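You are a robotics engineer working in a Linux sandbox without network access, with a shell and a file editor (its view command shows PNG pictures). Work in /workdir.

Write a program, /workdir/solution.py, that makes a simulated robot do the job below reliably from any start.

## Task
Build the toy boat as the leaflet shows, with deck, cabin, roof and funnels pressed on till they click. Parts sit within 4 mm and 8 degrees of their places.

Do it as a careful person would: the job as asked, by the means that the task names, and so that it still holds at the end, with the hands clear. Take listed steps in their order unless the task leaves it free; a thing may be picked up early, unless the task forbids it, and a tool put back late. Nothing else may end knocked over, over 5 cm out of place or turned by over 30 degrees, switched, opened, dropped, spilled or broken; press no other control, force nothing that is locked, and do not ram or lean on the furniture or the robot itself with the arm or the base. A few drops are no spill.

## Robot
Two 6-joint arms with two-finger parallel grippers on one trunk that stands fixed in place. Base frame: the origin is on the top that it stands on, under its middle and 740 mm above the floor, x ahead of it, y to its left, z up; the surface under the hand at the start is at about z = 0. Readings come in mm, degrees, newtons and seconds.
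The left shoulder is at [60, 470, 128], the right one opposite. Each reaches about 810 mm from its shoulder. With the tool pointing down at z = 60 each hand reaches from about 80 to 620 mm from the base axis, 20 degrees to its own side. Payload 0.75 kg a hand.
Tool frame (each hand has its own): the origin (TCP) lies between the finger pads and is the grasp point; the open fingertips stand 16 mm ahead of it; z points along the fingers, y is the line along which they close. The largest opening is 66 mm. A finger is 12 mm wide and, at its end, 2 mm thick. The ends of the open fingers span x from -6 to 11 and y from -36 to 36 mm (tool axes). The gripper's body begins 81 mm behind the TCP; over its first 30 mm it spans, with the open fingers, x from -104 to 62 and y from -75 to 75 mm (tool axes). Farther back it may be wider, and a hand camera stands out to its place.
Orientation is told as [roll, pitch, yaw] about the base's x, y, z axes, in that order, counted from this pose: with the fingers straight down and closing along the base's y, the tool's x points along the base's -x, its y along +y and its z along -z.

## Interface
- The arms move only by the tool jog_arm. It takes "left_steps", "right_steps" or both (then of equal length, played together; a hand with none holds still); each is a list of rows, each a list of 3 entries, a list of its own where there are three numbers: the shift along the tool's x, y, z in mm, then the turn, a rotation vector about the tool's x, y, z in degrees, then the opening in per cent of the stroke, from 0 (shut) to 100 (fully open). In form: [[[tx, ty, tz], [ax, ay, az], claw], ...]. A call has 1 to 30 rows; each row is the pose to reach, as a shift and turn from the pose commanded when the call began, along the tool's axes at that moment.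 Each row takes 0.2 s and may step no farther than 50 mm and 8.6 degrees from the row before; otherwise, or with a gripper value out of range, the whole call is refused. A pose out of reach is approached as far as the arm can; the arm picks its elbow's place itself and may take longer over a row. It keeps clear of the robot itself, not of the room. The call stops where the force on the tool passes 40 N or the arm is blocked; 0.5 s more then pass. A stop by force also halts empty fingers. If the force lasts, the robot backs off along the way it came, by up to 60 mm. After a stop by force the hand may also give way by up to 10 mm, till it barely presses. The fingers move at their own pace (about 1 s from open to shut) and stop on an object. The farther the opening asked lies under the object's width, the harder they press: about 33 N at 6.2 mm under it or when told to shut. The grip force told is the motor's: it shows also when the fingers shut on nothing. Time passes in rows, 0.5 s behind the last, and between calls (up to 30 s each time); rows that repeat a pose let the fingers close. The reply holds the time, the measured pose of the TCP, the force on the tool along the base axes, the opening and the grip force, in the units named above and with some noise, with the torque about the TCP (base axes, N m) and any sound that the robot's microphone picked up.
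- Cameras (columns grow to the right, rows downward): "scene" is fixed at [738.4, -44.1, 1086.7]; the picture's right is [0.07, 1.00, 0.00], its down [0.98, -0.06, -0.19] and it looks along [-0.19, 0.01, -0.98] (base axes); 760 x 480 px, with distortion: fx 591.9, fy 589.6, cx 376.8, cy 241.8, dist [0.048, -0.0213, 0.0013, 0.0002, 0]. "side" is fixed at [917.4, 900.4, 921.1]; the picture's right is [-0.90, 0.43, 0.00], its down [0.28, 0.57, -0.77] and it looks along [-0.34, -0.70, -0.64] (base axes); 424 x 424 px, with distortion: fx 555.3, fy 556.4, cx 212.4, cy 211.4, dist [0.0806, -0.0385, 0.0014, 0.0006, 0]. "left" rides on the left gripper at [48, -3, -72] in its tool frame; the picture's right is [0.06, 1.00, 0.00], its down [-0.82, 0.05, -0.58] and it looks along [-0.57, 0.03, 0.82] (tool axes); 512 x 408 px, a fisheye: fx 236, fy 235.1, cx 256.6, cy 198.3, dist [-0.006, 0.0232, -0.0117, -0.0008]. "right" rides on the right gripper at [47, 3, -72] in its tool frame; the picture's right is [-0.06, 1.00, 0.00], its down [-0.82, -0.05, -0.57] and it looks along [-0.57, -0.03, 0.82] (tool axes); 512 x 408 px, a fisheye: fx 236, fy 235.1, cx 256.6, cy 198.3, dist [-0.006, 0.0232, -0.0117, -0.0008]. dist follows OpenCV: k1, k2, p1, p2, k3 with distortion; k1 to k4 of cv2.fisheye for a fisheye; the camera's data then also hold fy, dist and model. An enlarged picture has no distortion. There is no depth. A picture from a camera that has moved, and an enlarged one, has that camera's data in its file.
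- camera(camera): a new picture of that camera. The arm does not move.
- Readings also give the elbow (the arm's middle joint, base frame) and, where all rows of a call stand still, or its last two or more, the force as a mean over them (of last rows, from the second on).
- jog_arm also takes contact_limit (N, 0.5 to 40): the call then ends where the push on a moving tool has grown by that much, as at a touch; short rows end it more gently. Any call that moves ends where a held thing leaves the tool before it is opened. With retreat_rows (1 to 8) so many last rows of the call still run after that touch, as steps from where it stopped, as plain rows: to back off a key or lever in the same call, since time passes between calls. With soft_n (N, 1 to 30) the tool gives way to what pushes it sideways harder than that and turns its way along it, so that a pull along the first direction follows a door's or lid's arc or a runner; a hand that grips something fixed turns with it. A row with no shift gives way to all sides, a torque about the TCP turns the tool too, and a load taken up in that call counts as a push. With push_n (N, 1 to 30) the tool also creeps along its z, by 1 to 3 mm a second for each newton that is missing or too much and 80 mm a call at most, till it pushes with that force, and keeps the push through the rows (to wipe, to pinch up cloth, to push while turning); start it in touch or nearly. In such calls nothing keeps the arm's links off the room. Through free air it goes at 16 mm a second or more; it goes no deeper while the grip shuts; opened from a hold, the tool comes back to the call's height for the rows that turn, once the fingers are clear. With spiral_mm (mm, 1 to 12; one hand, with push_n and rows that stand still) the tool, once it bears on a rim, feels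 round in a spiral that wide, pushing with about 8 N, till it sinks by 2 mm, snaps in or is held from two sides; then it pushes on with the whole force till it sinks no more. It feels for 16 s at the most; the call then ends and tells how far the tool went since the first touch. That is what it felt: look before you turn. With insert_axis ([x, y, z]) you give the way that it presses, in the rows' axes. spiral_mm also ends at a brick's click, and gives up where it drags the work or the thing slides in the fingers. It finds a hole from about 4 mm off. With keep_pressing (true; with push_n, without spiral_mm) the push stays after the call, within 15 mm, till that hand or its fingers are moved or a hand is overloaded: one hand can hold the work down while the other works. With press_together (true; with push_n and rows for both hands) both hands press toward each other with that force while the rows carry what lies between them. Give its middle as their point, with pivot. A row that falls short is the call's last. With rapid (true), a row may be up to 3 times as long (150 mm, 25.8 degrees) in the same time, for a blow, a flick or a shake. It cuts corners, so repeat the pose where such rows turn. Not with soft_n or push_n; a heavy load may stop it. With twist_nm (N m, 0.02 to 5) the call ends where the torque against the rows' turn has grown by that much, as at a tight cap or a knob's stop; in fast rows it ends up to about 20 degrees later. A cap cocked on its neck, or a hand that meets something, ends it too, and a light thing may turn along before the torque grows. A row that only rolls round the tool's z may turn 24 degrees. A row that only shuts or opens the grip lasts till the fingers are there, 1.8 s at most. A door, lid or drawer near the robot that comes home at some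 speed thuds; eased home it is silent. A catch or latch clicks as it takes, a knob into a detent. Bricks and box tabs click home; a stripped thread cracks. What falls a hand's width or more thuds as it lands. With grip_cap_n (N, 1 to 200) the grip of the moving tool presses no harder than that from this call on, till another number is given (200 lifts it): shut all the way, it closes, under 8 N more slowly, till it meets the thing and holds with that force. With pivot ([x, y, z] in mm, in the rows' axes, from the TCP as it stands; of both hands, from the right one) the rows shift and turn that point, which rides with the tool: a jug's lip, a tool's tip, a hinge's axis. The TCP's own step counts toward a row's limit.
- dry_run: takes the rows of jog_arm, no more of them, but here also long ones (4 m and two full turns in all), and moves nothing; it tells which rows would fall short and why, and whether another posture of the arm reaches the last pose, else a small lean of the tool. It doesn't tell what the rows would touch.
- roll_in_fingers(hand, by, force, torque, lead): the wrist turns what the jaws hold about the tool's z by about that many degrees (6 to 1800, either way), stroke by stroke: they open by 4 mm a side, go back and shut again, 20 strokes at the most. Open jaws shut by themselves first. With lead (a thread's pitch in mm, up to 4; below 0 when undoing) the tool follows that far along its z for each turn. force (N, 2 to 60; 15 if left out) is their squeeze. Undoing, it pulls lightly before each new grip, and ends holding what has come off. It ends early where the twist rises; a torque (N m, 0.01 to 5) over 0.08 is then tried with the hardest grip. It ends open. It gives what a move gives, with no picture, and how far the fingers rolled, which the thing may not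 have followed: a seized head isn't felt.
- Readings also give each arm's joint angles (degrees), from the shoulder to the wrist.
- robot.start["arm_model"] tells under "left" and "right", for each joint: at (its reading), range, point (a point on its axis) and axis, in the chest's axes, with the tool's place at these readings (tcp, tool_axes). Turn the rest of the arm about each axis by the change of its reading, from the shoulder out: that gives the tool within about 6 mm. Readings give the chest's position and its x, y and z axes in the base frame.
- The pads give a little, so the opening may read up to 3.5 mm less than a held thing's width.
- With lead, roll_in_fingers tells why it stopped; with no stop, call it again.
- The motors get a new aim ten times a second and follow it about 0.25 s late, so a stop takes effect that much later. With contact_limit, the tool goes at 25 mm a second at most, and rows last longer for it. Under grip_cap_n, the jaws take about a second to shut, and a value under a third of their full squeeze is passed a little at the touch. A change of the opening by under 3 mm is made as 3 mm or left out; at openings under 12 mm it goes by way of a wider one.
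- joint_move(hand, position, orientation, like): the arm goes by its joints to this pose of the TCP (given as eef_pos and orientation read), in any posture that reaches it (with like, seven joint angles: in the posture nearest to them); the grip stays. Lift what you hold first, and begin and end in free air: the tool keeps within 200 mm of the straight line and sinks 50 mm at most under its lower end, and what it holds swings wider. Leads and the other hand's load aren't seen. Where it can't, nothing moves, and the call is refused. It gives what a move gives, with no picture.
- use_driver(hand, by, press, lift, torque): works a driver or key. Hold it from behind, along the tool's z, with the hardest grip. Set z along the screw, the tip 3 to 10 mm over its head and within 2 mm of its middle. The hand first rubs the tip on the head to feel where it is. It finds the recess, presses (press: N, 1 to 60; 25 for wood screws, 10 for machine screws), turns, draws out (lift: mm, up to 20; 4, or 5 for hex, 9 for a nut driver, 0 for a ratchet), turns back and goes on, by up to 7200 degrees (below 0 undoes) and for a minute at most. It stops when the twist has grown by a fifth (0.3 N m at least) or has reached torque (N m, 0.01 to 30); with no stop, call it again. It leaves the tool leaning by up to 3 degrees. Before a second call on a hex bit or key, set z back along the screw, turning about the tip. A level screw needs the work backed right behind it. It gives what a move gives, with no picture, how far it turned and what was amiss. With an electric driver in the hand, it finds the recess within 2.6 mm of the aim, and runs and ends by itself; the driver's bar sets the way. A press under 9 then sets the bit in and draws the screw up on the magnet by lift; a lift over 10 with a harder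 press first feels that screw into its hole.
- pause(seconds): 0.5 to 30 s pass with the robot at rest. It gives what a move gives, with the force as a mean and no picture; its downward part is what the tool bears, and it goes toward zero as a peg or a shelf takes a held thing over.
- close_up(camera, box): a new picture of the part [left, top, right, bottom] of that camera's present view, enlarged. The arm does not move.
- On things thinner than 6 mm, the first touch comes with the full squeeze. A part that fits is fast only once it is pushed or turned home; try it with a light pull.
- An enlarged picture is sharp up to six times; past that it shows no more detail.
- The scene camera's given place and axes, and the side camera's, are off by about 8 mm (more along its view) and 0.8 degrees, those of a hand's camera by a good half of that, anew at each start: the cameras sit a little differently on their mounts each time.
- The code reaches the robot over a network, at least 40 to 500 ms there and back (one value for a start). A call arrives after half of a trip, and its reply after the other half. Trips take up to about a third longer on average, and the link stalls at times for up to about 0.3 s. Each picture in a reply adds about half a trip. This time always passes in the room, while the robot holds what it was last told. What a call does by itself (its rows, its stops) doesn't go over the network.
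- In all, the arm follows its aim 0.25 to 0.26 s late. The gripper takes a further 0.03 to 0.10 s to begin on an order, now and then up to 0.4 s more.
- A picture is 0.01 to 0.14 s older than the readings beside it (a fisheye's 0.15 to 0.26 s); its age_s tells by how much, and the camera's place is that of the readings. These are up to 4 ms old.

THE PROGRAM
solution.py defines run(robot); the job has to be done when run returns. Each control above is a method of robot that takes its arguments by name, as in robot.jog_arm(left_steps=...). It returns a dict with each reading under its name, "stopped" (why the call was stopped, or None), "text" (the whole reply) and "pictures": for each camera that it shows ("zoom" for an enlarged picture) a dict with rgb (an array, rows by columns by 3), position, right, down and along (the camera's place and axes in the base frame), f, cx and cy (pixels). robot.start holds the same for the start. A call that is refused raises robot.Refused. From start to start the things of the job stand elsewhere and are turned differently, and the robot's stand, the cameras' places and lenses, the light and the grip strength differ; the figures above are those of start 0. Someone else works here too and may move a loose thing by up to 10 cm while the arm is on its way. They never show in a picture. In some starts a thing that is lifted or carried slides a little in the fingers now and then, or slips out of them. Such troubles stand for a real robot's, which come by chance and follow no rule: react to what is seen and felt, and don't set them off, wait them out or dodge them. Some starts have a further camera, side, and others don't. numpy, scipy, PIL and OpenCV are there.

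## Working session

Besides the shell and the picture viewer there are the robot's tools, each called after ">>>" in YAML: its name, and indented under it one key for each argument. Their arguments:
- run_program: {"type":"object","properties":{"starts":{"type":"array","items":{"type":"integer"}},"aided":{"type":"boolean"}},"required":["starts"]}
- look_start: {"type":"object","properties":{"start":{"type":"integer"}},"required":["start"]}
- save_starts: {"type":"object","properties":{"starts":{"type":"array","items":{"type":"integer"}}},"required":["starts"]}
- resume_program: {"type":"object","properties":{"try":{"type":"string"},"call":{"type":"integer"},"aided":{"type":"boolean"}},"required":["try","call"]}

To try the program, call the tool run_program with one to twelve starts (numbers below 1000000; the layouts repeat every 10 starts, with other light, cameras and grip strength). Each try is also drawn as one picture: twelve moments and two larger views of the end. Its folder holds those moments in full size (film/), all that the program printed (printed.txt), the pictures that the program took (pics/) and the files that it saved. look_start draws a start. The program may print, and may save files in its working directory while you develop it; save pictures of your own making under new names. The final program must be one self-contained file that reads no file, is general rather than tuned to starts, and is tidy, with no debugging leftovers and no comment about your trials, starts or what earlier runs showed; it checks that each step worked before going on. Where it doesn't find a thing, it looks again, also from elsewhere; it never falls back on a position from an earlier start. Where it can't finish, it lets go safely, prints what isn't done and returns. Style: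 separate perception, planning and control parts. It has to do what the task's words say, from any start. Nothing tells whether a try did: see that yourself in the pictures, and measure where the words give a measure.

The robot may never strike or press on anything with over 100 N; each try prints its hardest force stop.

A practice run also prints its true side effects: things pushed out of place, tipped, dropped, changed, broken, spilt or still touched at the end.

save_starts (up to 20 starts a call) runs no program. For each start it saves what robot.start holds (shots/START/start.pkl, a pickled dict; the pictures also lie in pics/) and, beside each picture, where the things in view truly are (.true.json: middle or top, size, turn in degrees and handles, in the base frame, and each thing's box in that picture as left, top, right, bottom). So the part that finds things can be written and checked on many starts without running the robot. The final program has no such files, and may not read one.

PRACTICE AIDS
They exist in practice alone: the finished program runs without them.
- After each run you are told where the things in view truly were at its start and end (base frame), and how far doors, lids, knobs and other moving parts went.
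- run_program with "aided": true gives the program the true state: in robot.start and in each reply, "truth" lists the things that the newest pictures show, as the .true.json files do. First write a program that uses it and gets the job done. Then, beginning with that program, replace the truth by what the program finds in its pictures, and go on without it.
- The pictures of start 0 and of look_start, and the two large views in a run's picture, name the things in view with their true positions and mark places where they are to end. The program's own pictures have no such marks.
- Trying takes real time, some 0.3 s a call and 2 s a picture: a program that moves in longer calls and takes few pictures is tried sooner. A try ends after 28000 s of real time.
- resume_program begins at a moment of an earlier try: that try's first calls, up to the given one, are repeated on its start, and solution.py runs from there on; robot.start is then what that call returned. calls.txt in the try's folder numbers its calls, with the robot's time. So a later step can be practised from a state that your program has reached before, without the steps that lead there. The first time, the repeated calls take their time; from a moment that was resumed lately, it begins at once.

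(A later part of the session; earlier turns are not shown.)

```bash
cd /workdir && ls && wc -l src/* && cat src/40_fit.py
```

```text
data
dev
pics
runs
shots
solution.py
src
start0
v
   109 src/10_geometry.py
   233 src/20_shape.py
   140 src/30_models.tpl
   325 src/40_fit.py
   151 src/50_world.py
   223 src/52_kit.py
   265 src/55_eyes.py
   260 src/60_plan.py
   200 src/70_arm.py
   195 src/80_build.py
   265 src/90_job.py
   132 src/params.json
  2498 total

# ======================================================================================
# Perception: finding a shape's pose in a picture
# ======================================================================================

def ramp(value, low, high):
    return np.clip((value - low) / (high - low), 0, 1)


class View:
    """A picture with its camera's optics."""

    def __init__(self, picture, cast=(0.03, -0.13)):
        self.rgb = np.asarray(picture["rgb"])[..., :3].astype(np.float32)
        self.size = np.array(self.rgb.shape[1::-1])
        axes = np.array([picture["right"], picture["down"], picture["along"]], float).T
        self.told = pose(Rotation.from_matrix(axes).as_matrix(), picture["position"])
        self.focal = np.array([picture["f"], picture.get("fy") or picture["f"]], float)
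        self.centre = np.array([picture["cx"], picture["cy"]], float)
        self.model = picture.get("model")
        self.dist = np.array(picture["dist"], float) if self.model else None
        self.cast = cast
        self.layers = {}

    def project(self, points):
        x, y, z = np.moveaxis(np.asarray(points), -1, 0)
        k = self.dist
        if self.model == "fisheye":
            radius = np.maximum(np.hypot(x, y), 1e-9)
            angle = np.arctan2(radius, z)
            a2 = angle * angle
            gain = angle * (1 + a2 * (k[0] + a2 * (k[1] + a2 * (k[2] + a2 * k[3])))) / radius
            u, v = x * gain, y * gain
        else:
            u, v = x / np.maximum(z, 1e-3), y / np.maximum(z, 1e-3)
            if self.model:
                r2 = np.minimum(u * u + v * v, 2.0)
                gain = 1 + r2 * (k[0] + r2 * (k[1] + r2 * k[4]))
                u, v = (u * gain + 2 * k[2] * u * v + k[3] * (r2 + 2 * u * u),
                        v * gain + k[2] * (r2 + 2 * v * v) + 2 * k[3] * u * v)
        return np.stack([u, v], -1) * self.focal + self.centre

    def rays(self, pixels):
        """Unit directions in the camera's frame."""
        pixels = np.asarray(pixels, float)
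        plane = (pixels - self.centre) / self.focal
        for _ in range(6):
            if self.model == "fisheye":
                angle = np.maximum(np.linalg.norm(plane, axis=-1, keepdims=True), 1e-9)
                rays = np.concatenate([plane * np.sin(angle) / angle, np.cos(angle)], -1)
            else:
                rays = unit(np.concatenate([plane, np.ones_like(plane[..., :1])], -1))
            plane = plane + (pixels - self.project(rays)) / self.focal
        return rays

    def shows(self, points, margin=4):
        pixels = self.project(points)
        return ((pixels > margin) & (pixels < self.size - 1 - margin)).all(-1) & (unit(points)[..., 2] > 0.5)

    def layer(self, name, make):
        if name not in self.layers:
            self.layers[name] = make()
        return self.layers[name]

    def tones(self):
        """Brightness and two colour differences, scaled so that faint edges weigh alike."""
        def make():
            r, g, b = np.moveaxis(self.rgb, -1, 0)
            tones = np.dstack([(r + g + b) / 3, 1.2 * (r - g), 1.2 * ((r + g) / 2 - b)])
            return cv2.GaussianBlur(tones, (0, 0), 0.7)
        return self.layer("tones", make)

    def chroma(self):
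        """Log brightness, and log red and blue over green as they differ from the table top's."""
        def make():
            r, g, b = np.moveaxis(np.log(cv2.GaussianBlur(self.rgb, (0, 0), 0.8) + 4), -1, 0)
            return np.maximum(np.maximum(r, g), b), r - g - self.cast[0], b - g - self.cast[1]
        return self.layer("chroma", make)

    def likeness(self, paint):
        """How much each pixel looks like that paint, 0 to 1."""
        def make():
            light, red, blue = self.chroma()
            dark = np.percentile(light[::4, ::4], 80) - light
            if paint == BLUE:
                return ramp(blue - red, 0.15, 0.45) * ramp(blue, 0.08, 0.2) * ramp(red, 0.03, -0.05)
            if paint == YELLOW:
                return ramp(-blue, 0.22, 0.5) * ramp(red, -0.1, 0.0) * ramp(red, 0.55, 0.4)
            if paint == RED:
                return ramp(red, 0.25, 0.6) * ramp(blue / np.maximum(red, 0.1), -0.55, -0.35)
            if paint == ORANGE:
                return ramp(red, 0.25, 0.55) * ramp(blue / np.maximum(red, 0.1), -0.25, -0.5)
            if paint == GREEN:
                return ramp(-red, 0.12, 0.35) * ramp(blue, 0.05, -0.1)
            if paint == BLACK:
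                return ramp(dark, 0.25, 1.0) * ramp(np.hypot(red, blue), 0.5, 0.35)
            if paint == NAVY:
                return ramp(dark, 0.3, 0.8) * ramp(blue, 0.15, 0.35) * ramp(red, -0.6, -0.4)
            if paint == WHITE:
                return ramp(blue, -0.07, 0.01) * ramp(np.hypot(red, blue), 0.3, 0.18) * ramp(dark, 0.9, 0.5)
            if paint == GREY:
                return ramp(blue, -0.04, 0.08) * ramp(np.hypot(red, blue), 0.42, 0.3) * ramp(dark, 1.4, 1.0)
            return np.zeros_like(light)
        return self.layer(paint, lambda: make().astype(np.float32))


def sample(image, pixels):
    pixels = np.asarray(pixels, np.float32)
    return cv2.remap(image, pixels[..., 0], pixels[..., 1], cv2.INTER_LINEAR, borderMode=cv2.BORDER_REPLICATE)


class Sighting:
    """A fitted pose in the camera's frame, what the picture tells about it, and how well it fits.

    match: how much of the outline lies on edges; share: how much of the outline is in view
    tint: how well the paint suits inside the outline; colour: how much better than outside it
    """

    def __init__(self, frame, information=np.zeros((6, 6)), match=0.0, share=0.0, tint=0.0, colour=0.0):
        self.frame, self.information = frame, information
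        self.match, self.share, self.tint, self.colour = match, share, tint, colour


def edge_candidates(view, outline, frame, reach):
    """The likeliest picture edges across each outline point: offsets in pixels and strengths."""
    pixels, normal, tangent, scale = outline.in_picture(view, frame)
    steps = np.arange(-reach - 2, reach + 3)
    lines = pixels[:, None] + steps[:, None] * normal[:, None]
    tones = sum(sample(view.tones(), lines + k * tangent[:, None]) for k in (-3, -1.5, 0, 1.5, 3)) / 5
    slope = np.linalg.norm(tones[:, 2:] - tones[:, :-2], axis=2) / 2
    before, here, after = slope[:, :-2], slope[:, 1:-1], slope[:, 2:]
    offsets = steps[2:-2] + np.clip((after - before) / np.maximum(2 * (2 * here - before - after), 1e-6), -0.5, 0.5)
    faint = 0.8 + 0.012 * tones[:, 2:-2, 0]
    strength = (here >= before) * (here > after) * ramp(here / faint, 0.5, 1.5) * (here / (here + 4 * faint))
    paints = np.tile([1.0, 0.0], (len(pixels), 1))
    for paint in set(outline.paint[outline.border]) - {PLAIN}:
        rows = outline.border & (outline.paint == paint)
        inner, outer = (sample(view.likeness(paint), lines[rows, 2:-2] + k * normal[rows, None]) for k in (-3, 3))
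        trust, least = (0.5, 0.3) if paint in NEUTRAL else (0.85, 0.05)
        strength[rows] *= 1.5 * np.clip(1 - trust + trust * (inner - outer), least, 1)
        paints[rows] = np.c_[inner[:, reach], (inner - outer)[:, reach]]
    best = np.argsort(-strength, axis=1)[:, :4]
    return np.take_along_axis(offsets, best, 1), np.take_along_axis(strength, best, 1), scale, paints


def refine(view, shape, frame, expected, doubt, screens=None, reaches=(7, 4, 3)):
    """Fit the outline to the picture's edges, held by an expected pose and its covariance."""
    belief = np.linalg.inv(doubt)
    for reach in reaches:
        outline = Outline(view, shape, frame, screens)
        if len(outline.points) < 12:
            return Sighting(frame)
        offsets, strength, scale, paints = edge_candidates(view, outline, frame, reach)
        slopes = np.c_[outline.normals, np.cross(outline.points, outline.normals)] * scale[:, None]
        softness = (outline.blur * scale) ** 2
        strayed, step = twist_between(expected, frame), np.zeros(6)
        for width in np.geomspace(reach / 2, max(reach / 5, 0.8), 6):
            misses = offsets - (slopes @ step)[:, None]
            odds = strength * np.exp(-misses ** 2 / (2 * (width ** 2 + softness))[:, None])
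            odds /= odds.sum(1, keepdims=True) + 0.06
            trust = outline.weight / (2 * width ** 2 + 4 * softness + (0.25 * scale) ** 2)
            information = slopes.T @ (slopes * (trust * odds.sum(1))[:, None])
            pull = slopes.T @ (trust * (odds * offsets).sum(1))
            step = np.linalg.solve(information + belief, pull - belief @ strayed)
        frame = twisted(frame, step)
    tinted = outline.weight * (outline.border & (outline.paint != PLAIN))
    sighting = Sighting(frame, information, np.average(odds.sum(1), weights=outline.weight + 1e-9),
                        outline.weight.sum() / outline.whole, *np.average(paints, 0, tinted + 1e-9))
    sighting.detail = outline, slopes, trust * odds.sum(1), (odds * misses).sum(1) / (odds.sum(1) + 1e-9)  # dev
    return sighting


def evidence(view, paints, grain):
    """Coarse maps for the search, `grain` pixels a cell: edges by direction, and paints."""
    def shrunk(image):
        return cv2.resize(image, None, fx=1 / grain, fy=1 / grain, interpolation=cv2.INTER_AREA)

    def edges():
        fine = max(1, grain // 2)
        tones = cv2.resize(view.tones(), None, fx=1 / fine, fy=1 / fine, interpolation=cv2.INTER_AREA)
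        du, dv = cv2.Sobel(tones, -1, 1, 0) / 8, cv2.Sobel(tones, -1, 0, 1) / 8
        uu, uv, vv = (du * du).sum(2), (du * dv).sum(2), (dv * dv).sum(2)
        total = uu + vv + 1e-6
        strength = total / (total + (2 + 0.035 * tones[..., 0]) ** 2)
        maps = []
        for angle in np.arange(8) * np.pi / 8:
            c, s = np.cos(angle), np.sin(angle)
            aligned = strength * np.clip((c * c * uu + 2 * c * s * uv + s * s * vv) / total, 0, 1) ** 4
            aligned = cv2.dilate(aligned.astype(np.float32), np.ones((2 + (grain > 1),) * 2))
            maps.append(cv2.resize(aligned, shrunk(view.rgb[..., 0]).shape[::-1], interpolation=cv2.INTER_AREA))
        return np.array([cv2.GaussianBlur(m, (0, 0), 0.7) for m in maps])

    tints = {p: view.layer((p, grain), lambda: cv2.GaussianBlur(shrunk(view.likeness(p)), (0, 0), 0.7)) for p in paints}
    return view.layer(("edges", grain), edges), tints


class Template:
    """A few points of an outline, to judge quickly how well each of many poses suits a picture."""

    def __init__(self, view, outline, frame, count):
        self.view, self.random = view, np.random.default_rng(len(outline.points))
        marks = np.cumsum(outline.weight) / outline.weight.sum()
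        chosen = np.searchsorted(marks, (np.arange(count) + 0.5) / count)
        self.pixels, self.across, _, self.scale = (values[chosen] for values in outline.in_picture(view, frame))
        self.points, self.normals = outline.points[chosen], outline.normals[chosen]
        self.paint = np.where(outline.border, outline.paint, PLAIN)[chosen]
        self.bins = np.round(np.arctan2(self.across[:, 1], self.across[:, 0]) * 8 / np.pi).astype(int) % 8

    def scores(self, placed, grain, neutral):
        """One score for each copy of the points, placed in the camera's frame.

        `neutral` is the weight of paints that light and shade can mimic.
        """
        edges, tints = evidence(self.view, set(self.paint) - {PLAIN}, grain)
        cells = (self.view.project(placed) + 0.5) / grain
        limit = np.array(edges.shape[:0:-1]) - 1
        whole = np.clip(cells, 0, limit).astype(int)
        total = edges[self.bins, whole[..., 1], whole[..., 0]].sum(1)
        for tint, image in tints.items():
            rows = self.paint == tint
            inner, outer = (np.clip(cells[:, rows] + k * self.across[rows], 0, limit).astype(int) for k in (-1.5, 1.5))
            contrast = image[inner[..., 1], inner[..., 0]] - image[outer[..., 1], outer[..., 0]]
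            total += (neutral if tint in NEUTRAL else 1.5) * contrast.sum(1)
        return total / len(self.points)


def search(view, shape, expected, doubt, screens=None, keep=3):
    """The poses within the doubt whose outlines suit the picture best, from coarse to fine."""
    outline = Outline(view, shape, expected, screens, gap=2.0)
    if len(outline.points) < 12:
        return []
    template = Template(view, outline, expected, 140)
    points, normals, random = template.points, template.normals, template.random
    root = np.linalg.cholesky(doubt)
    slopes = np.c_[normals, np.cross(points, normals)] * template.scale[:, None] @ root
    sways, modes = np.linalg.eigh(slopes.T @ slopes / len(points))
    sways, root = np.sqrt(np.maximum(sways, 1e-9)), root @ modes
    extent = np.sqrt(max(np.linalg.eigvalsh(np.cov(template.pixels.T))[0], 1))

    def scores(draws, grain):
        twists = draws @ root.T
        moved = points @ Rotation.from_rotvec(twists[:, 3:]).as_matrix().transpose(0, 2, 1) + twists[:, None, :3]
        return template.scores(carry(expected, moved), grain, 0.5) - 0.004 * (draws ** 2).sum(1)

    grain = int(2 ** np.clip(np.round(np.log2(min(sways[-1] / 2, extent / 3))), 1, 4))
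    draws = 1.3 * random.standard_normal((2500, 6))
    while True:
        for _ in range(2):
            order = np.argsort(-scores(draws, grain))[:400]
            leaders = []
            while len(order) and len(leaders) < 12:
                leaders.append(draws[order[0]])
                order = order[np.linalg.norm((draws[order] - leaders[-1]) * sways, axis=1) > 1.2 * grain]
            stride = np.minimum(0.7 * grain / sways, 0.6)
            draws = np.vstack([leaders, np.repeat(leaders, 60, axis=0) + stride * random.standard_normal((60 * len(leaders), 6))])
        if grain <= 2:
            return [twisted(expected, root @ leader) for leader in leaders[:keep]]
        grain //= 2


def scan(view, eye, shape, rests, area, ground, neutral):
    """The likeliest poses of a shape that lies somewhere in an area, each with its score and doubt.

    The rests are its poses on a floor at the origin, up to 15 degrees apart; `eye` is the camera's
    pose, and `ground` tells the floor's height at places, or NaN where there is no room.
    """
    radius = max(np.linalg.norm(carry(rest, shape.cloud())[:, :2], axis=1).max() for rest in rests)
    pitch, to_camera = np.clip(radius / 6, 2.5, 8), inverse(eye)
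    count = int(7 * DEG * radius / pitch) + 1
    sways = (np.arange(count) - (count - 1) / 2) * 15 * DEG / count
    spots = grid(area, pitch)
    spots[:, 2] = ground(spots)
    spots = spots[view.shows(carry(to_camera, spots), 10)]
    cells = np.floor((spots[:, :2] - area[::2]) / (0.33 * eye[2, 3])) @ (1, 100)
    found = []
    for cell in np.unique(cells):
        places = spots[cells == cell]
        middle, offsets = shift(*places.mean(0)), (places @ eye[:3, :3]).astype(np.float32)
        grain = max(2, round(pitch * view.focal[0] / np.linalg.norm(middle[:3, 3] - eye[:3, 3])))
        for rest in rests:
            frame = to_camera @ middle @ rest
            template = Template(view, Outline(view, shape, frame, gap=2.0, clipped=False), frame, 64)
            for swayed in (upright((0, 0, 0), sway) @ rest for sway in sways):
                points = carry(to_camera @ swayed, template.points).astype(np.float32)
                scores = template.scores(points + offsets[:, None], grain, neutral)
                for _ in range(3):
                    best = scores.argmax()
                    found.append((scores[best], shift(*places[best]) @ swayed))
                    scores[np.linalg.norm(places - places[best], axis=1) < radius] = -np.inf
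    found.sort(key=lambda entry: -entry[0])
    leaders = []
    for score, frame in found:
        if len(leaders) == 12 or score < 0.45 * found[0][0]:
            break
        steps = [twist_between(other, frame) for _, other, _ in leaders]
        if all(np.linalg.norm(step[:3]) > 0.6 * radius or np.linalg.norm(step[3:]) > 35 * DEG for step in steps):
            leaders.append((score, frame, resting_spread(frame, pitch, 6, 2.5, 1)))
    return leaders


def face_turn(view, frame):
    """How far the captain is turned from a pose in the camera's frame, as told by the dark spots of his eyes.

    Where they ought to show and do not, he is taken to face away.
    """
    angles = np.arange(180) * 2 * DEG
    out = np.c_[np.cos(angles + DEG), np.sin(angles + DEG), 0 * angles]
    points = carry(frame, 7.7 * out + UP * np.array([31.8, 32.8, 29, 28.2])[:, None, None])
    facing = -(unit(points[0]) * (out @ frame[:3, :3].T)).sum(1)
    eyes, cheeks = sample(view.chroma()[0], view.project(points)).reshape(2, 2, -1).mean(1)
    dark = np.min([np.roll(eyes, 5), np.roll(eyes, -5), cheeks], axis=0) - eyes
    votes = np.maximum(dark, 0) * (facing > 0.1) - 0.3 * ramp(facing, 0.1, 0.4)
    scores = np.roll(votes, 34) + np.roll(votes, 57)
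    if scores.max() > 0.2:
        return wrapped(angles[scores.argmax()])
    return wrapped(angles[facing.argmin()] + np.pi / 2) if scores[0] < -0.2 else 0.0


def locate(view, shape, expected, doubt, screens=None):
    """The best fit of the shape near an expected pose in the camera's frame."""
    starts = search(view, shape, expected, doubt, screens)
    sightings = [refine(view, shape, start, expected, doubt, screens, (6, 4)) for start in starts + [expected]]
    best = max(sightings, key=lambda s: s.match + 0.5 * s.colour - 0.004 * oddness(twist_between(expected, s.frame), doubt))
    return refine(view, shape, best.frame, expected, doubt, screens, (4, 3))
```

```bash
cd /workdir && cat src/55_eyes.py
```

```text
# ======================================================================================
# Perception: taking pictures, and looking for things in them
# ======================================================================================

FIT_FLOOR = spread(0.12, 0.12)
AROUND = np.vstack([np.eye(3), -np.eye(3)])
FAIR, PLAIN_TO_SEE = 1.05, 1.55


def merit_of(sighting):
    """How sure it is that a sighting shows the thing, from its edges and its colour."""
    return sighting.match + sighting.colour if sighting.match > 0.64 and sighting.share > 0.35 else 0.0


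def recognised(sighting):
    """Whether a sighting in a close view does show the thing."""
    return sighting.tint > 0.3 and sighting.match > 0.72 - 0.15 * sighting.colour


class Camera(Body):
    """A fixed camera, or one that rides on an arm's hand."""

    def __init__(self, name, picture, world, arm=None):
        super().__init__(name)
        self.whole, self.arm, self.balanced = View(picture), arm, False
        if arm is None:
            world.put(self, None, self.whole.told, spread((8, 8, 14), 0.8))
            self.balance(self.whole, grid(MIDDLE_AREA, 6))
        else:
            world.put(self, arm.hand, inverse(arm.linkage.reading) @ self.whole.told, spread(4, 0.45))

    def balance(self, view, spots):
        """Learn the colour cast from these places on the bare table top, if the view shows enough of them."""
        spots = carry(inverse(self.pose), spots)
        pixels = view.project(spots[view.shows(spots)])
        if len(pixels) > 100:
            red, green, blue = np.log(sample(view.rgb, pixels[None])[0] + 4).T
            lit = green > max(np.percentile(green, 85) - 0.25, np.log(50))
            if lit.sum() > 100:
                self.whole.cast, self.balanced = (np.median((red - green)[lit]), np.median((blue - green)[lit])), True

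    def box_round(self, points):
        """A box of the whole picture that holds these points of the base frame."""
        pixels = self.whole.project(carry(inverse(self.pose), points))
        low, high = (np.clip(p, 0, self.whole.size) for p in (pixels.min(0), pixels.max(0)))
        aspect = self.whole.size / self.whole.size.max() if self.arm is None else np.ones(2)
        half = np.minimum(aspect * max(((high - low) / aspect).max() / 2, 45), self.whole.size / 2)
        middle = np.clip((low + high) / 2, half, self.whole.size - half)
        return np.round(np.r_[middle - half, middle + half]).astype(int).tolist()


class Eyes:
    """Takes pictures and feeds what they show to the filter."""

    def __init__(self, robot, world, arms, table):
        self.robot, self.world, self.table = robot, world, table
        pictures = robot.start["pictures"]
        self.fixed = [Camera(name, pictures[name], world) for name in ("scene", "side") if name in pictures]
        for arm in arms:
            arm.camera = Camera(arm.side, pictures[arm.side], world, arm)

    def shoot(self, camera, points=None):
        """A picture, enlarged to these points of the base frame if they fill little of it."""
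        box = None if points is None else camera.box_round(points)
        if box is None or box[2] - box[0] > (0.62 if camera.arm else 0.9) * camera.whole.size[0]:
            picture = self.robot.camera(camera=camera.name)["pictures"][camera.name]
        else:
            picture = self.robot.close_up(camera=camera.name, box=box)["pictures"]["zoom"]
        return View(picture, camera.whole.cast)

    def balance(self, camera):
        """Learn a hand camera's colour cast when it first is over the table."""
        if not camera.balanced:
            spots = grid(WORK_AREA + (10, -10, 0, 0), 6)
            camera.balance(self.shoot(camera), spots[self.table.ground(spots) == 0])

    def tiles(self, camera, area=WORK_AREA):
        """Pictures of an area's two halves, with the areas that they cover."""
        x0, x1, y0, y1 = area
        areas = np.array([(x0, x1, y0, 0.4 * y0 + 0.6 * y1), (x0, x1, 0.6 * y0 + 0.4 * y1, y1)])
        return [(self.shoot(camera, [(x, y, z) for x in a[:2] for y in a[2:] for z in (0, 50)]), a) for a in areas]

    def surround(self, body, camera, points, margin=4.0):
        """Base-frame points round these points of a body, as far out as its pose is in doubt."""
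        doubt = self.world.relative(body, camera)[2]
        margin += 2.5 * np.sqrt(np.diag(doubt)[:3].max())
        return carry(body.pose, (np.asarray(points)[:, None] + margin * AROUND).reshape(-1, 3))

    def screens(self, camera, view, apart):
        """All that can hide something in this view, but for the parts set `apart`."""
        screens, frame = Shape(), inverse(camera.pose)
        for part in known_forms(self.table.parts):
            if part not in apart and view.shows(carry(frame @ part.pose, part.shape.cloud()[::9]), -30).any():
                screens.add(part.shape, frame @ part.pose)
        if camera.arm:
            screens.add(finger_shape(camera.arm.width, 1.2), frame @ camera.arm.hand.pose)
        return screens

    def group(self, thing):
        """The parts that are looked for together with a thing, and their shape."""
        group, shape = [thing] + thing.riders, Shape()
        for part in group:
            shape.add(part.shape, inverse(thing.pose) @ part.pose)
        return group, shape

    def sight(self, camera, view, body, slack=1.0):
        """Fit a body near where it is expected; the slack widens the search."""
        group, shape = self.group(body)
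        expected, _, doubt = self.world.relative(body, camera)
        doubt = 3 * doubt + spread(0.5 * slack, 0.6 * slack)
        sighting = locate(view, shape, expected, doubt, self.screens(camera, view, group))
        sighting.pull = (np.linalg.inv(doubt) + sighting.information) @ twist_between(expected, sighting.frame)
        return sighting

    def believe(self, camera, body, sighting):
        """Take in a fit; if it is far from what was expected, it is the body that has moved."""
        damping = np.linalg.inv(np.eye(6) + sighting.information @ FIT_FLOOR)
        information, pull = damping @ sighting.information, damping @ sighting.pull
        _, slope, doubt = self.world.relative(body, camera)
        change = np.linalg.solve(np.linalg.inv(doubt) + information, pull)
        if oddness(change, doubt) > 25:
            self.world.loosen(body, 4 * np.outer(change, change))
            doubt = self.world.relative(body, camera)[2]
        self.world.absorb(slope, doubt, information, pull)

    def measure(self, camera, view, body):
        """Find a body in a view and take that in.  Returns whether it was there, None if it is hidden."""
        sighting = self.sight(camera, view, body)
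        if sighting.share < 0.025:
            return None
        if sighting.match < 0.66 and sighting.share > 0.15:
            wider = self.sight(camera, view, body, 8.0)
            sighting = wider if wider.match > sighting.match + 0.08 else sighting
        if sighting.match > 0.55:
            self.believe(camera, body, sighting)
        return bool(sighting.match > 0.55)

    def look_at(self, camera, part):
        """Measure a part in a new picture.  Returns whether it was there."""
        view = self.shoot(camera, self.surround(part, camera, part.cloud()[::7]))
        seen = self.measure(camera, view, part)
        frame = inverse(camera.pose) @ part.pose
        if seen and part.faced and part is not camera.arm.held and view.focal[0] > 4 * np.linalg.norm(frame[:3, 3]):
            spin = face_turn(view, frame)
            part.nudge(np.r_[0, 0, 0, UP * spin * (abs(spin) > 3 * DEG)])
        return seen

    def look_at_seat(self, camera, part, margin):
        """Measure a part and the boat round its seat in one picture.  Returns whether each was there."""
        cloud, hull = part.cloud()[::7], self.table.hull
        seat = carry(inverse(part.support.seat) @ part.seat, cloud)
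        view = self.shoot(camera, np.vstack([self.surround(part, camera, cloud), self.surround(part.support, camera, seat, margin)]))
        order = (hull, part.support, part) if part.rides_on(hull) else (part, hull, part.support)
        seen = {body: self.measure(camera, view, body) for body in dict.fromkeys(order)}
        return bool(seen.pop(part)), True in seen.values() or False not in seen.values()

    def close_view(self, camera, frame, thing):
        """An enlarged picture of a thing that may be at this pose."""
        return self.shoot(camera, carry(frame, thing.cloud()[::7, None] + 14 * AROUND).reshape(-1, 3))

    def confirm(self, camera, tiles, thing):
        """Whether a thing still is about where it was; where the tiles leave a doubt, a close view decides."""
        view = min(tiles, key=lambda tile: abs(tile[1][2:].mean() - thing.pose[1, 3]))[0]
        sighting = self.sight(camera, view, thing, 3.0)
        if sighting.share < 0.35 or merit_of(sighting) > FAIR:
            return True
        return recognised(self.sight(camera, self.close_view(camera, thing.pose, thing), thing, 3.0))

    def on_seat(self, camera, part):
        """Look for a part on its seat.  Returns whether it is there, or None if the seat is hidden."""
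        self.world.put(part, part.support, inverse(part.support.seat) @ part.seat, spread(1.2, 1.6))
        view = self.close_view(camera, part.pose, part)
        self.measure(camera, view, self.table.hull)
        sighting = self.sight(camera, view, part, 3.0)
        if sighting.share < 0.2:
            return None
        if recognised(sighting):
            self.believe(camera, part, sighting)
        return recognised(sighting)

    def room_for(self, camera, view, thing):
        """A function that tells the floor's height at places, or NaN where the view shows another thing."""
        frame, taken = inverse(camera.pose), np.zeros(view.size[::-1], np.uint8)
        for rival in self.table.rivals(thing):
            points = carry(frame @ rival.pose, rival.shape.cloud())
            if view.shows(points).any():
                cv2.fillConvexPoly(taken, cv2.convexHull(view.project(points[view.shows(points)]).astype(np.int32)), 1)

        def ground(places):
            height = self.table.ground(places) * (thing not in self.table.trays)
            pixels = view.project(carry(frame, np.c_[places[:, :2], height + 5]))
            columns, rows = np.clip(pixels, 0, view.size - 1).astype(int).T
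            return np.where(taken[rows, columns], np.nan, height)
        return ground

    def candidates(self, camera, tiles, thing, neutral):
        """Fits of a thing at the likeliest places in these pictures, each with its rest and doubt."""
        eye, (group, shape) = camera.pose, self.group(thing)
        options = [(*option, view) for view, area in tiles for option in
                   scan(view, eye, shape, thing.rests(), area, self.room_for(camera, view, thing), neutral)]
        for _, frame, doubt, view in sorted(options, key=lambda option: -option[0])[:8]:
            sighting = locate(view, shape, inverse(eye) @ frame, doubt, self.screens(camera, view, group))
            if not any(rival.covers((eye @ sighting.frame)[:3, 3]) for rival in self.table.rivals(thing)):
                yield sighting, frame, doubt

    def seek(self, camera, tiles, thing):
        """Look for a thing all over these pictures, by its colour and then by its edges alone.

        A part that has been lost may have fallen over, so the best fit among all its forms counts,
        and it may rest on something with one end.
        """
        lost = thing.slot is not None or thing.searches
        forms = thing.forms if lost else [thing]
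        for neutral in (1.5, 0.0):
            fits = [fit for form in forms for fit in self.recognise(camera, tiles, form, neutral, len(forms) == 1)]
            if fits:
                form, sighting, rest = max(fits, key=lambda fit: 2 * fit[1].match + fit[1].colour)
                self.adopt(camera, form, sighting, rest)
                if lost and thing in self.table.parts[1:]:
                    self.world.loosen(form, resting_spread(form.pose, 0, 0, 2, 3))
                return

    def recognise(self, camera, tiles, thing, neutral, hasty):
        """Sightings of a thing, each with its rest, that a close view bears out; in haste, the first sure one."""
        (group, shape), doubtful, fits = self.group(thing), [], []
        for sighting, frame, doubt in self.candidates(camera, tiles, thing, neutral):
            if hasty and merit_of(sighting) > PLAIN_TO_SEE:
                return [(thing, sighting, frame)]
            if sighting.match > 0.5 and sighting.share > 0.5:
                doubtful.append((sighting, frame, doubt))
        for rough, frame, doubt in sorted(doubtful, key=lambda fit: -fit[0].match - neutral * fit[0].colour)[:3]:
            if not (hasty and fits):
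                view = self.close_view(camera, camera.pose @ rough.frame, thing)
                sighting = locate(view, shape, rough.frame, doubt, self.screens(camera, view, group))
                fits += [(thing, sighting, frame)] * bool(recognised(sighting))
        return fits

    def adopt(self, camera, thing, sighting, rest):
        """Start a thing's estimate from a sighting of it that lies as in `rest`."""
        seen = camera.pose @ sighting.frame
        if not thing.period:
            heading = heading_of(thing.pose) if thing.slot else self.table.square_heading(seen[:3, 3])
            spin = upright((0, 0, 0), heading - heading_of(seen))
            seen, rest, sighting.frame = seen @ spin, rest @ spin, sighting.frame @ spin
            sighting.information = twist_map(spin).T @ sighting.information @ twist_map(spin)
        frame = upright((0, 0, 0), heading_of(seen @ inverse(rest))) @ rest
        frame[:2, 3] = seen[:2, 3]
        self.world.put(thing, None, frame, resting_spread(frame, 40, 20))
        sighting.pull = sighting.information @ twist_between(inverse(camera.pose) @ frame, sighting.frame)
        self.believe(camera, thing, sighting)
        thing.known = True

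    def find_fingers(self, arm):
        """Learn where the hand's camera sits from where it sees the fingers."""
        camera, shape = arm.camera, finger_shape(arm.width)
        view = self.shoot(camera, self.surround(arm.hand, camera, [(3, y * arm.width / 2, z) for y in (1, -1) for z in (16, -15)]))
        expected, _, doubt = self.world.relative(arm.hand, camera)
        doubt = doubt + twist_map(camera.local) @ spread(0.5, 0.1) @ twist_map(camera.local).T
        sighting = locate(view, shape, expected, doubt)
        if sighting.match > 0.45:
            sighting.pull = (np.linalg.inv(doubt) + sighting.information) @ twist_between(expected, sighting.frame)
            self.believe(camera, arm.hand, sighting)
        return sighting.match > 0.45
```

```bash
cd /workdir && cat src/80_build.py
```

```text
# ======================================================================================
# Control: taking parts and putting them down
# ======================================================================================

TAKING = np.r_[1.3, 1.3, 1.4, np.array([2.5, 2.5, 2.5]) * DEG]
AIMING = np.r_[0.5, 0.5, 2.5, np.array([1.5, 1.5, 0.8]) * DEG]
HOVER, INSERTIONS = 4.0, 7
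TOUCH, HARDEST_PRESS = 2.5, 33.0
CLOSE, WIDE = 14, 80


class Hands:
    """What an arm does with one part.  Each step is checked, and raises Trouble if it fails."""

    def __init__(self, world, table, eyes):
        self.world, self.table, self.eyes = world, table, eyes

    def travel(self, arm, goal, opening=None):
        solids = hand_solids(max(arm.width, opening or 0))
        if arm.held:
            corners = carry(arm.held.local, arm.held.cloud())
            (x0, y0, z0), (x1, y1, z1) = corners.min(0), corners.max(0)
            solids = np.vstack([solids, [z0, z1] + [x0, x1, y0, y1] * 2])
            self.world.loosen(arm.held, spread(1, 2))
        arm.follow(plan_route(arm.linkage, arm.hand.pose, goal, solids, Clutter(self.table.standing(arm.held))), opening)

    def park(self, arm):
        """Take the hand to its own side, out of the other arm's way and the fixed cameras' view."""
        side = np.sign(arm.linkage.shoulder[1])
        goal = tool_pose((350, 550 * side, 190), 15 * DEG * side, 0)
        if np.linalg.norm(arm.hand.pose[:3, 3] - goal[:3, 3]) > 30:
            self.travel(arm, goal)
        if arm.adrift:
            arm.engage()

    def expect(self, arm, thing, seen):
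        """Give up a thing that was not seen in its place, unless the fingers still feel it."""
        if not seen and thing is not arm.held:
            thing.known = False
            raise Trouble(f"the {thing.name} is not where it was")

    def look_at(self, arm, part):
        self.expect(arm, part, self.eyes.look_at(arm.camera, part))

    def look_at_seat(self, arm, part, margin=CLOSE):
        """Measure the held part and the boat; where the view does not show the boat, take a wider one."""
        seen = any(self.eyes.look_at_seat(arm.camera, part, margin)[1] for margin in sorted({margin, WIDE}))
        self.expect(arm, self.table.hull, seen)

    def look_round(self, arms, thing, place):
        """Search for a thing round a place with the hands' cameras."""
        for arm, tool in lookouts(arms, place, self.table.standing()):
            if not thing.found():
                self.travel(arm, tool, STROKE)
                self.eyes.balance(arm.camera)
                area = np.repeat(place, 2) + (-130, 130, -130, 130)
                self.eyes.seek(arm.camera, self.eyes.tiles(arm.camera, area), thing)
                self.park(arm)

    def take(self, arm, part, stance):
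        grasp, planned = stance.grasp, part.pose
        over = carry(part.pose, part.cloud())[:, 2].max() - carry(part.pose @ grasp, PINCH)[2] + 32
        self.world.loosen(part, resting_spread(part.pose, 2, 2, 0.3, 0.3))
        self.travel(arm, raised(part.pose @ grasp, over), stance.opening)
        self.eyes.balance(arm.camera)
        self.look_at(arm, part)
        for height in (over - 8, 16):
            turned = np.linalg.norm(twist_between(planned, part.pose)[3:])
            if turned > 14 * DEG or arm_margin(arm.linkage, part.pose @ grasp) < -10:
                raise Trouble(f"the {part.name} lies otherwise than was thought")
            arm.go(raised(part.pose @ grasp, height), 10)
            self.look_at(arm, part)
        arm.go(raised(part.pose @ grasp, 1.0), 4)
        arm.trim(inverse(grasp), part.pose, TAKING)
        arm.ease()
        miss = twist_between(part.pose @ grasp, arm.hand.pose)
        arm.grip(0)
        if not stance.hold.fills(arm.width):
            arm.grip(stance.opening)
            self.expect(arm, part, False)
        if part.home is None:
            part.home = part.pose
        arm.hold = stance.hold
        arm.held = self.world.put(part, arm.hand, inverse(twisted(grasp, miss * (1, 0, 1, 0, 1, 0))), spread(1, 1.5))
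        arm.rise(5 if part is self.table.hull else 30)

    def let_go(self, arm, opening):
        part, arm.held = arm.held, None
        self.world.attach(part, None)
        arm.ease()
        arm.grip(opening)
        arm.rise(25)

    def tip(self, arm):
        """From now on, count the held part as standing if it had fallen, or as fallen if it stood."""
        old, (new, frame) = arm.held, arm.held.tipped()
        old.known, new.known = False, True
        arm.held = self.world.put(new, arm.hand, old.local @ frame, spread(1, 2))
        return new

    def set_down(self, arm, goal, stance):
        """Leave the held part at a pose on the table, which may stand it up or lay it down."""
        part, floor = arm.held, arm.held.lowest(goal)
        self.travel(arm, raised(goal, 8) @ inverse(part.local))
        self.look_at(arm, part)
        arm.go(raised(goal, -1) @ inverse(part.local), 2, push=2)
        if lean_of(goal) > 60 * DEG:
            part = self.tip(arm)
        self.let_go(arm, stance.opening)
        frame = upright(np.r_[part.pose[:2, 3], floor - part.foot], np.arctan2(part.pose[1, 0], part.pose[0, 0]))
        self.world.put(part, None, frame, resting_spread(frame, 2, 2))
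        self.look_at(arm, part)

    def seat(self, arm, stance):
        """Put the part that the arm holds on its seat, let go, and see that it sits."""
        part, strays = arm.held, []
        self.travel(arm, raised(part.target(), part.depth + 25) @ inverse(part.local))
        self.look_at_seat(arm, part, WIDE)
        try:
            if not any(self.insert(arm, part, strays) for _ in range(INSERTIONS)):
                raise Trouble(f"the {part.name} does not go in")
        except Trouble:
            if not part.clicked:
                raise
        self.let_go(arm, stance.opening)
        self.world.loosen(self.table.hull, resting_spread(self.table.hull.pose, 1, 0.4, 0.05, 0.05))
        for margin in (CLOSE, 3 * CLOSE):
            self.world.put(part, part.support, inverse(part.support.seat) @ part.seat, spread(1.2, 1.6))
            seen = self.eyes.look_at_seat(arm.camera, part, margin)[0] and (not part.faced or self.eyes.look_at(arm.camera, part))
            self.note("after", part, arm)
            if part.clicked or seen and part.sits():
                return self.table.mark(part, True)
        self.world.attach(part, None)
        part.known = seen
        raise Trouble(f"the {part.name} does not sit right")

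    def insert(self, arm, part, strays):
        """Aim the part from just above its seat, lower it and press it.  Returns whether it went home.

        `strays` gathers how far off its aim the part has come down, and the next aim allows for that.
        """
        aim = -sum(strays, np.zeros(2)) / (len(strays) + 1.5)
        self.hover(arm, part, shift(*aim, part.depth))
        self.note("hover", part, arm)
        for _ in range(2):
            arm.dip(part.local, max(part.miss()[2] - part.depth, 0) + 4.5)
            self.note("dip", part, arm)
            if part.entered() or arm.force[2] > TOUCH:
                break
        strays.append(np.clip(part.miss()[:2] - aim, -2.5, 2.5))
        if self.lower(arm, part) and self.drive_home(arm, part):
            return True
        arm.rise(max(part.depth + HOVER - part.miss()[2], 2))
        return False

    def hover(self, arm, part, mouth):
        """Hold the part where a dip will take it to this pose, told in the frame of its seat."""
        arm.go(raised(part.target() @ mouth, HOVER + 0.5) @ inverse(part.local), 4)
        if arm.adrift:
            arm.engage()
        self.world.loosen(part, spread(0.3, 0.6))
        self.look_at_seat(arm, part)
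        arm.trim(part.local, twisted(part.target() @ mouth, HOVER * arm.arc(part.local)[0]), AIMING, 5)

    def lower(self, arm, part):
        """Go on down with a light push, unless the part stands on the rim.  Returns whether it went in."""
        entered = part.entered()
        if entered or not part.snug:
            for height in sorted({max(part.depth - 6, 0), 0}, reverse=True):
                arm.go(raised(part.target(), height) @ inverse(part.local), 1.5, push=3)
                self.note("down", part, arm)
                entered = part.miss()[2] < height + 3.5
                if not entered:
                    break
            self.world.loosen(self.table.hull, resting_spread(self.table.hull.pose, 1, 0.4, 0.05, 0.05))
        self.world.loosen(part, spread(0.5, 1.5))
        return entered

    def drive_home(self, arm, part):
        """See that the part is down on its seat, and press it till it clicks if it is made to."""
        self.look_at_seat(arm, part)
        self.note("seen", part, arm)
        miss = part.miss()
        if not part.clicks:
            return miss[2] < 2.2 and np.hypot(*miss[:2]) < 3.5 and np.hypot(*miss[3:5]) < 5 * DEG
        for force in (10, 17, 23, 28) if miss[2] < 2.9 and np.hypot(*miss[:2]) < 3.5 else ():
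            if not part.clicked and arm.force[2] < HARDEST_PRESS:
                arm.press(force)
                self.note("press %d" % force, part, arm)
        return part.clicked

    def note(self, *what):
        pass
```

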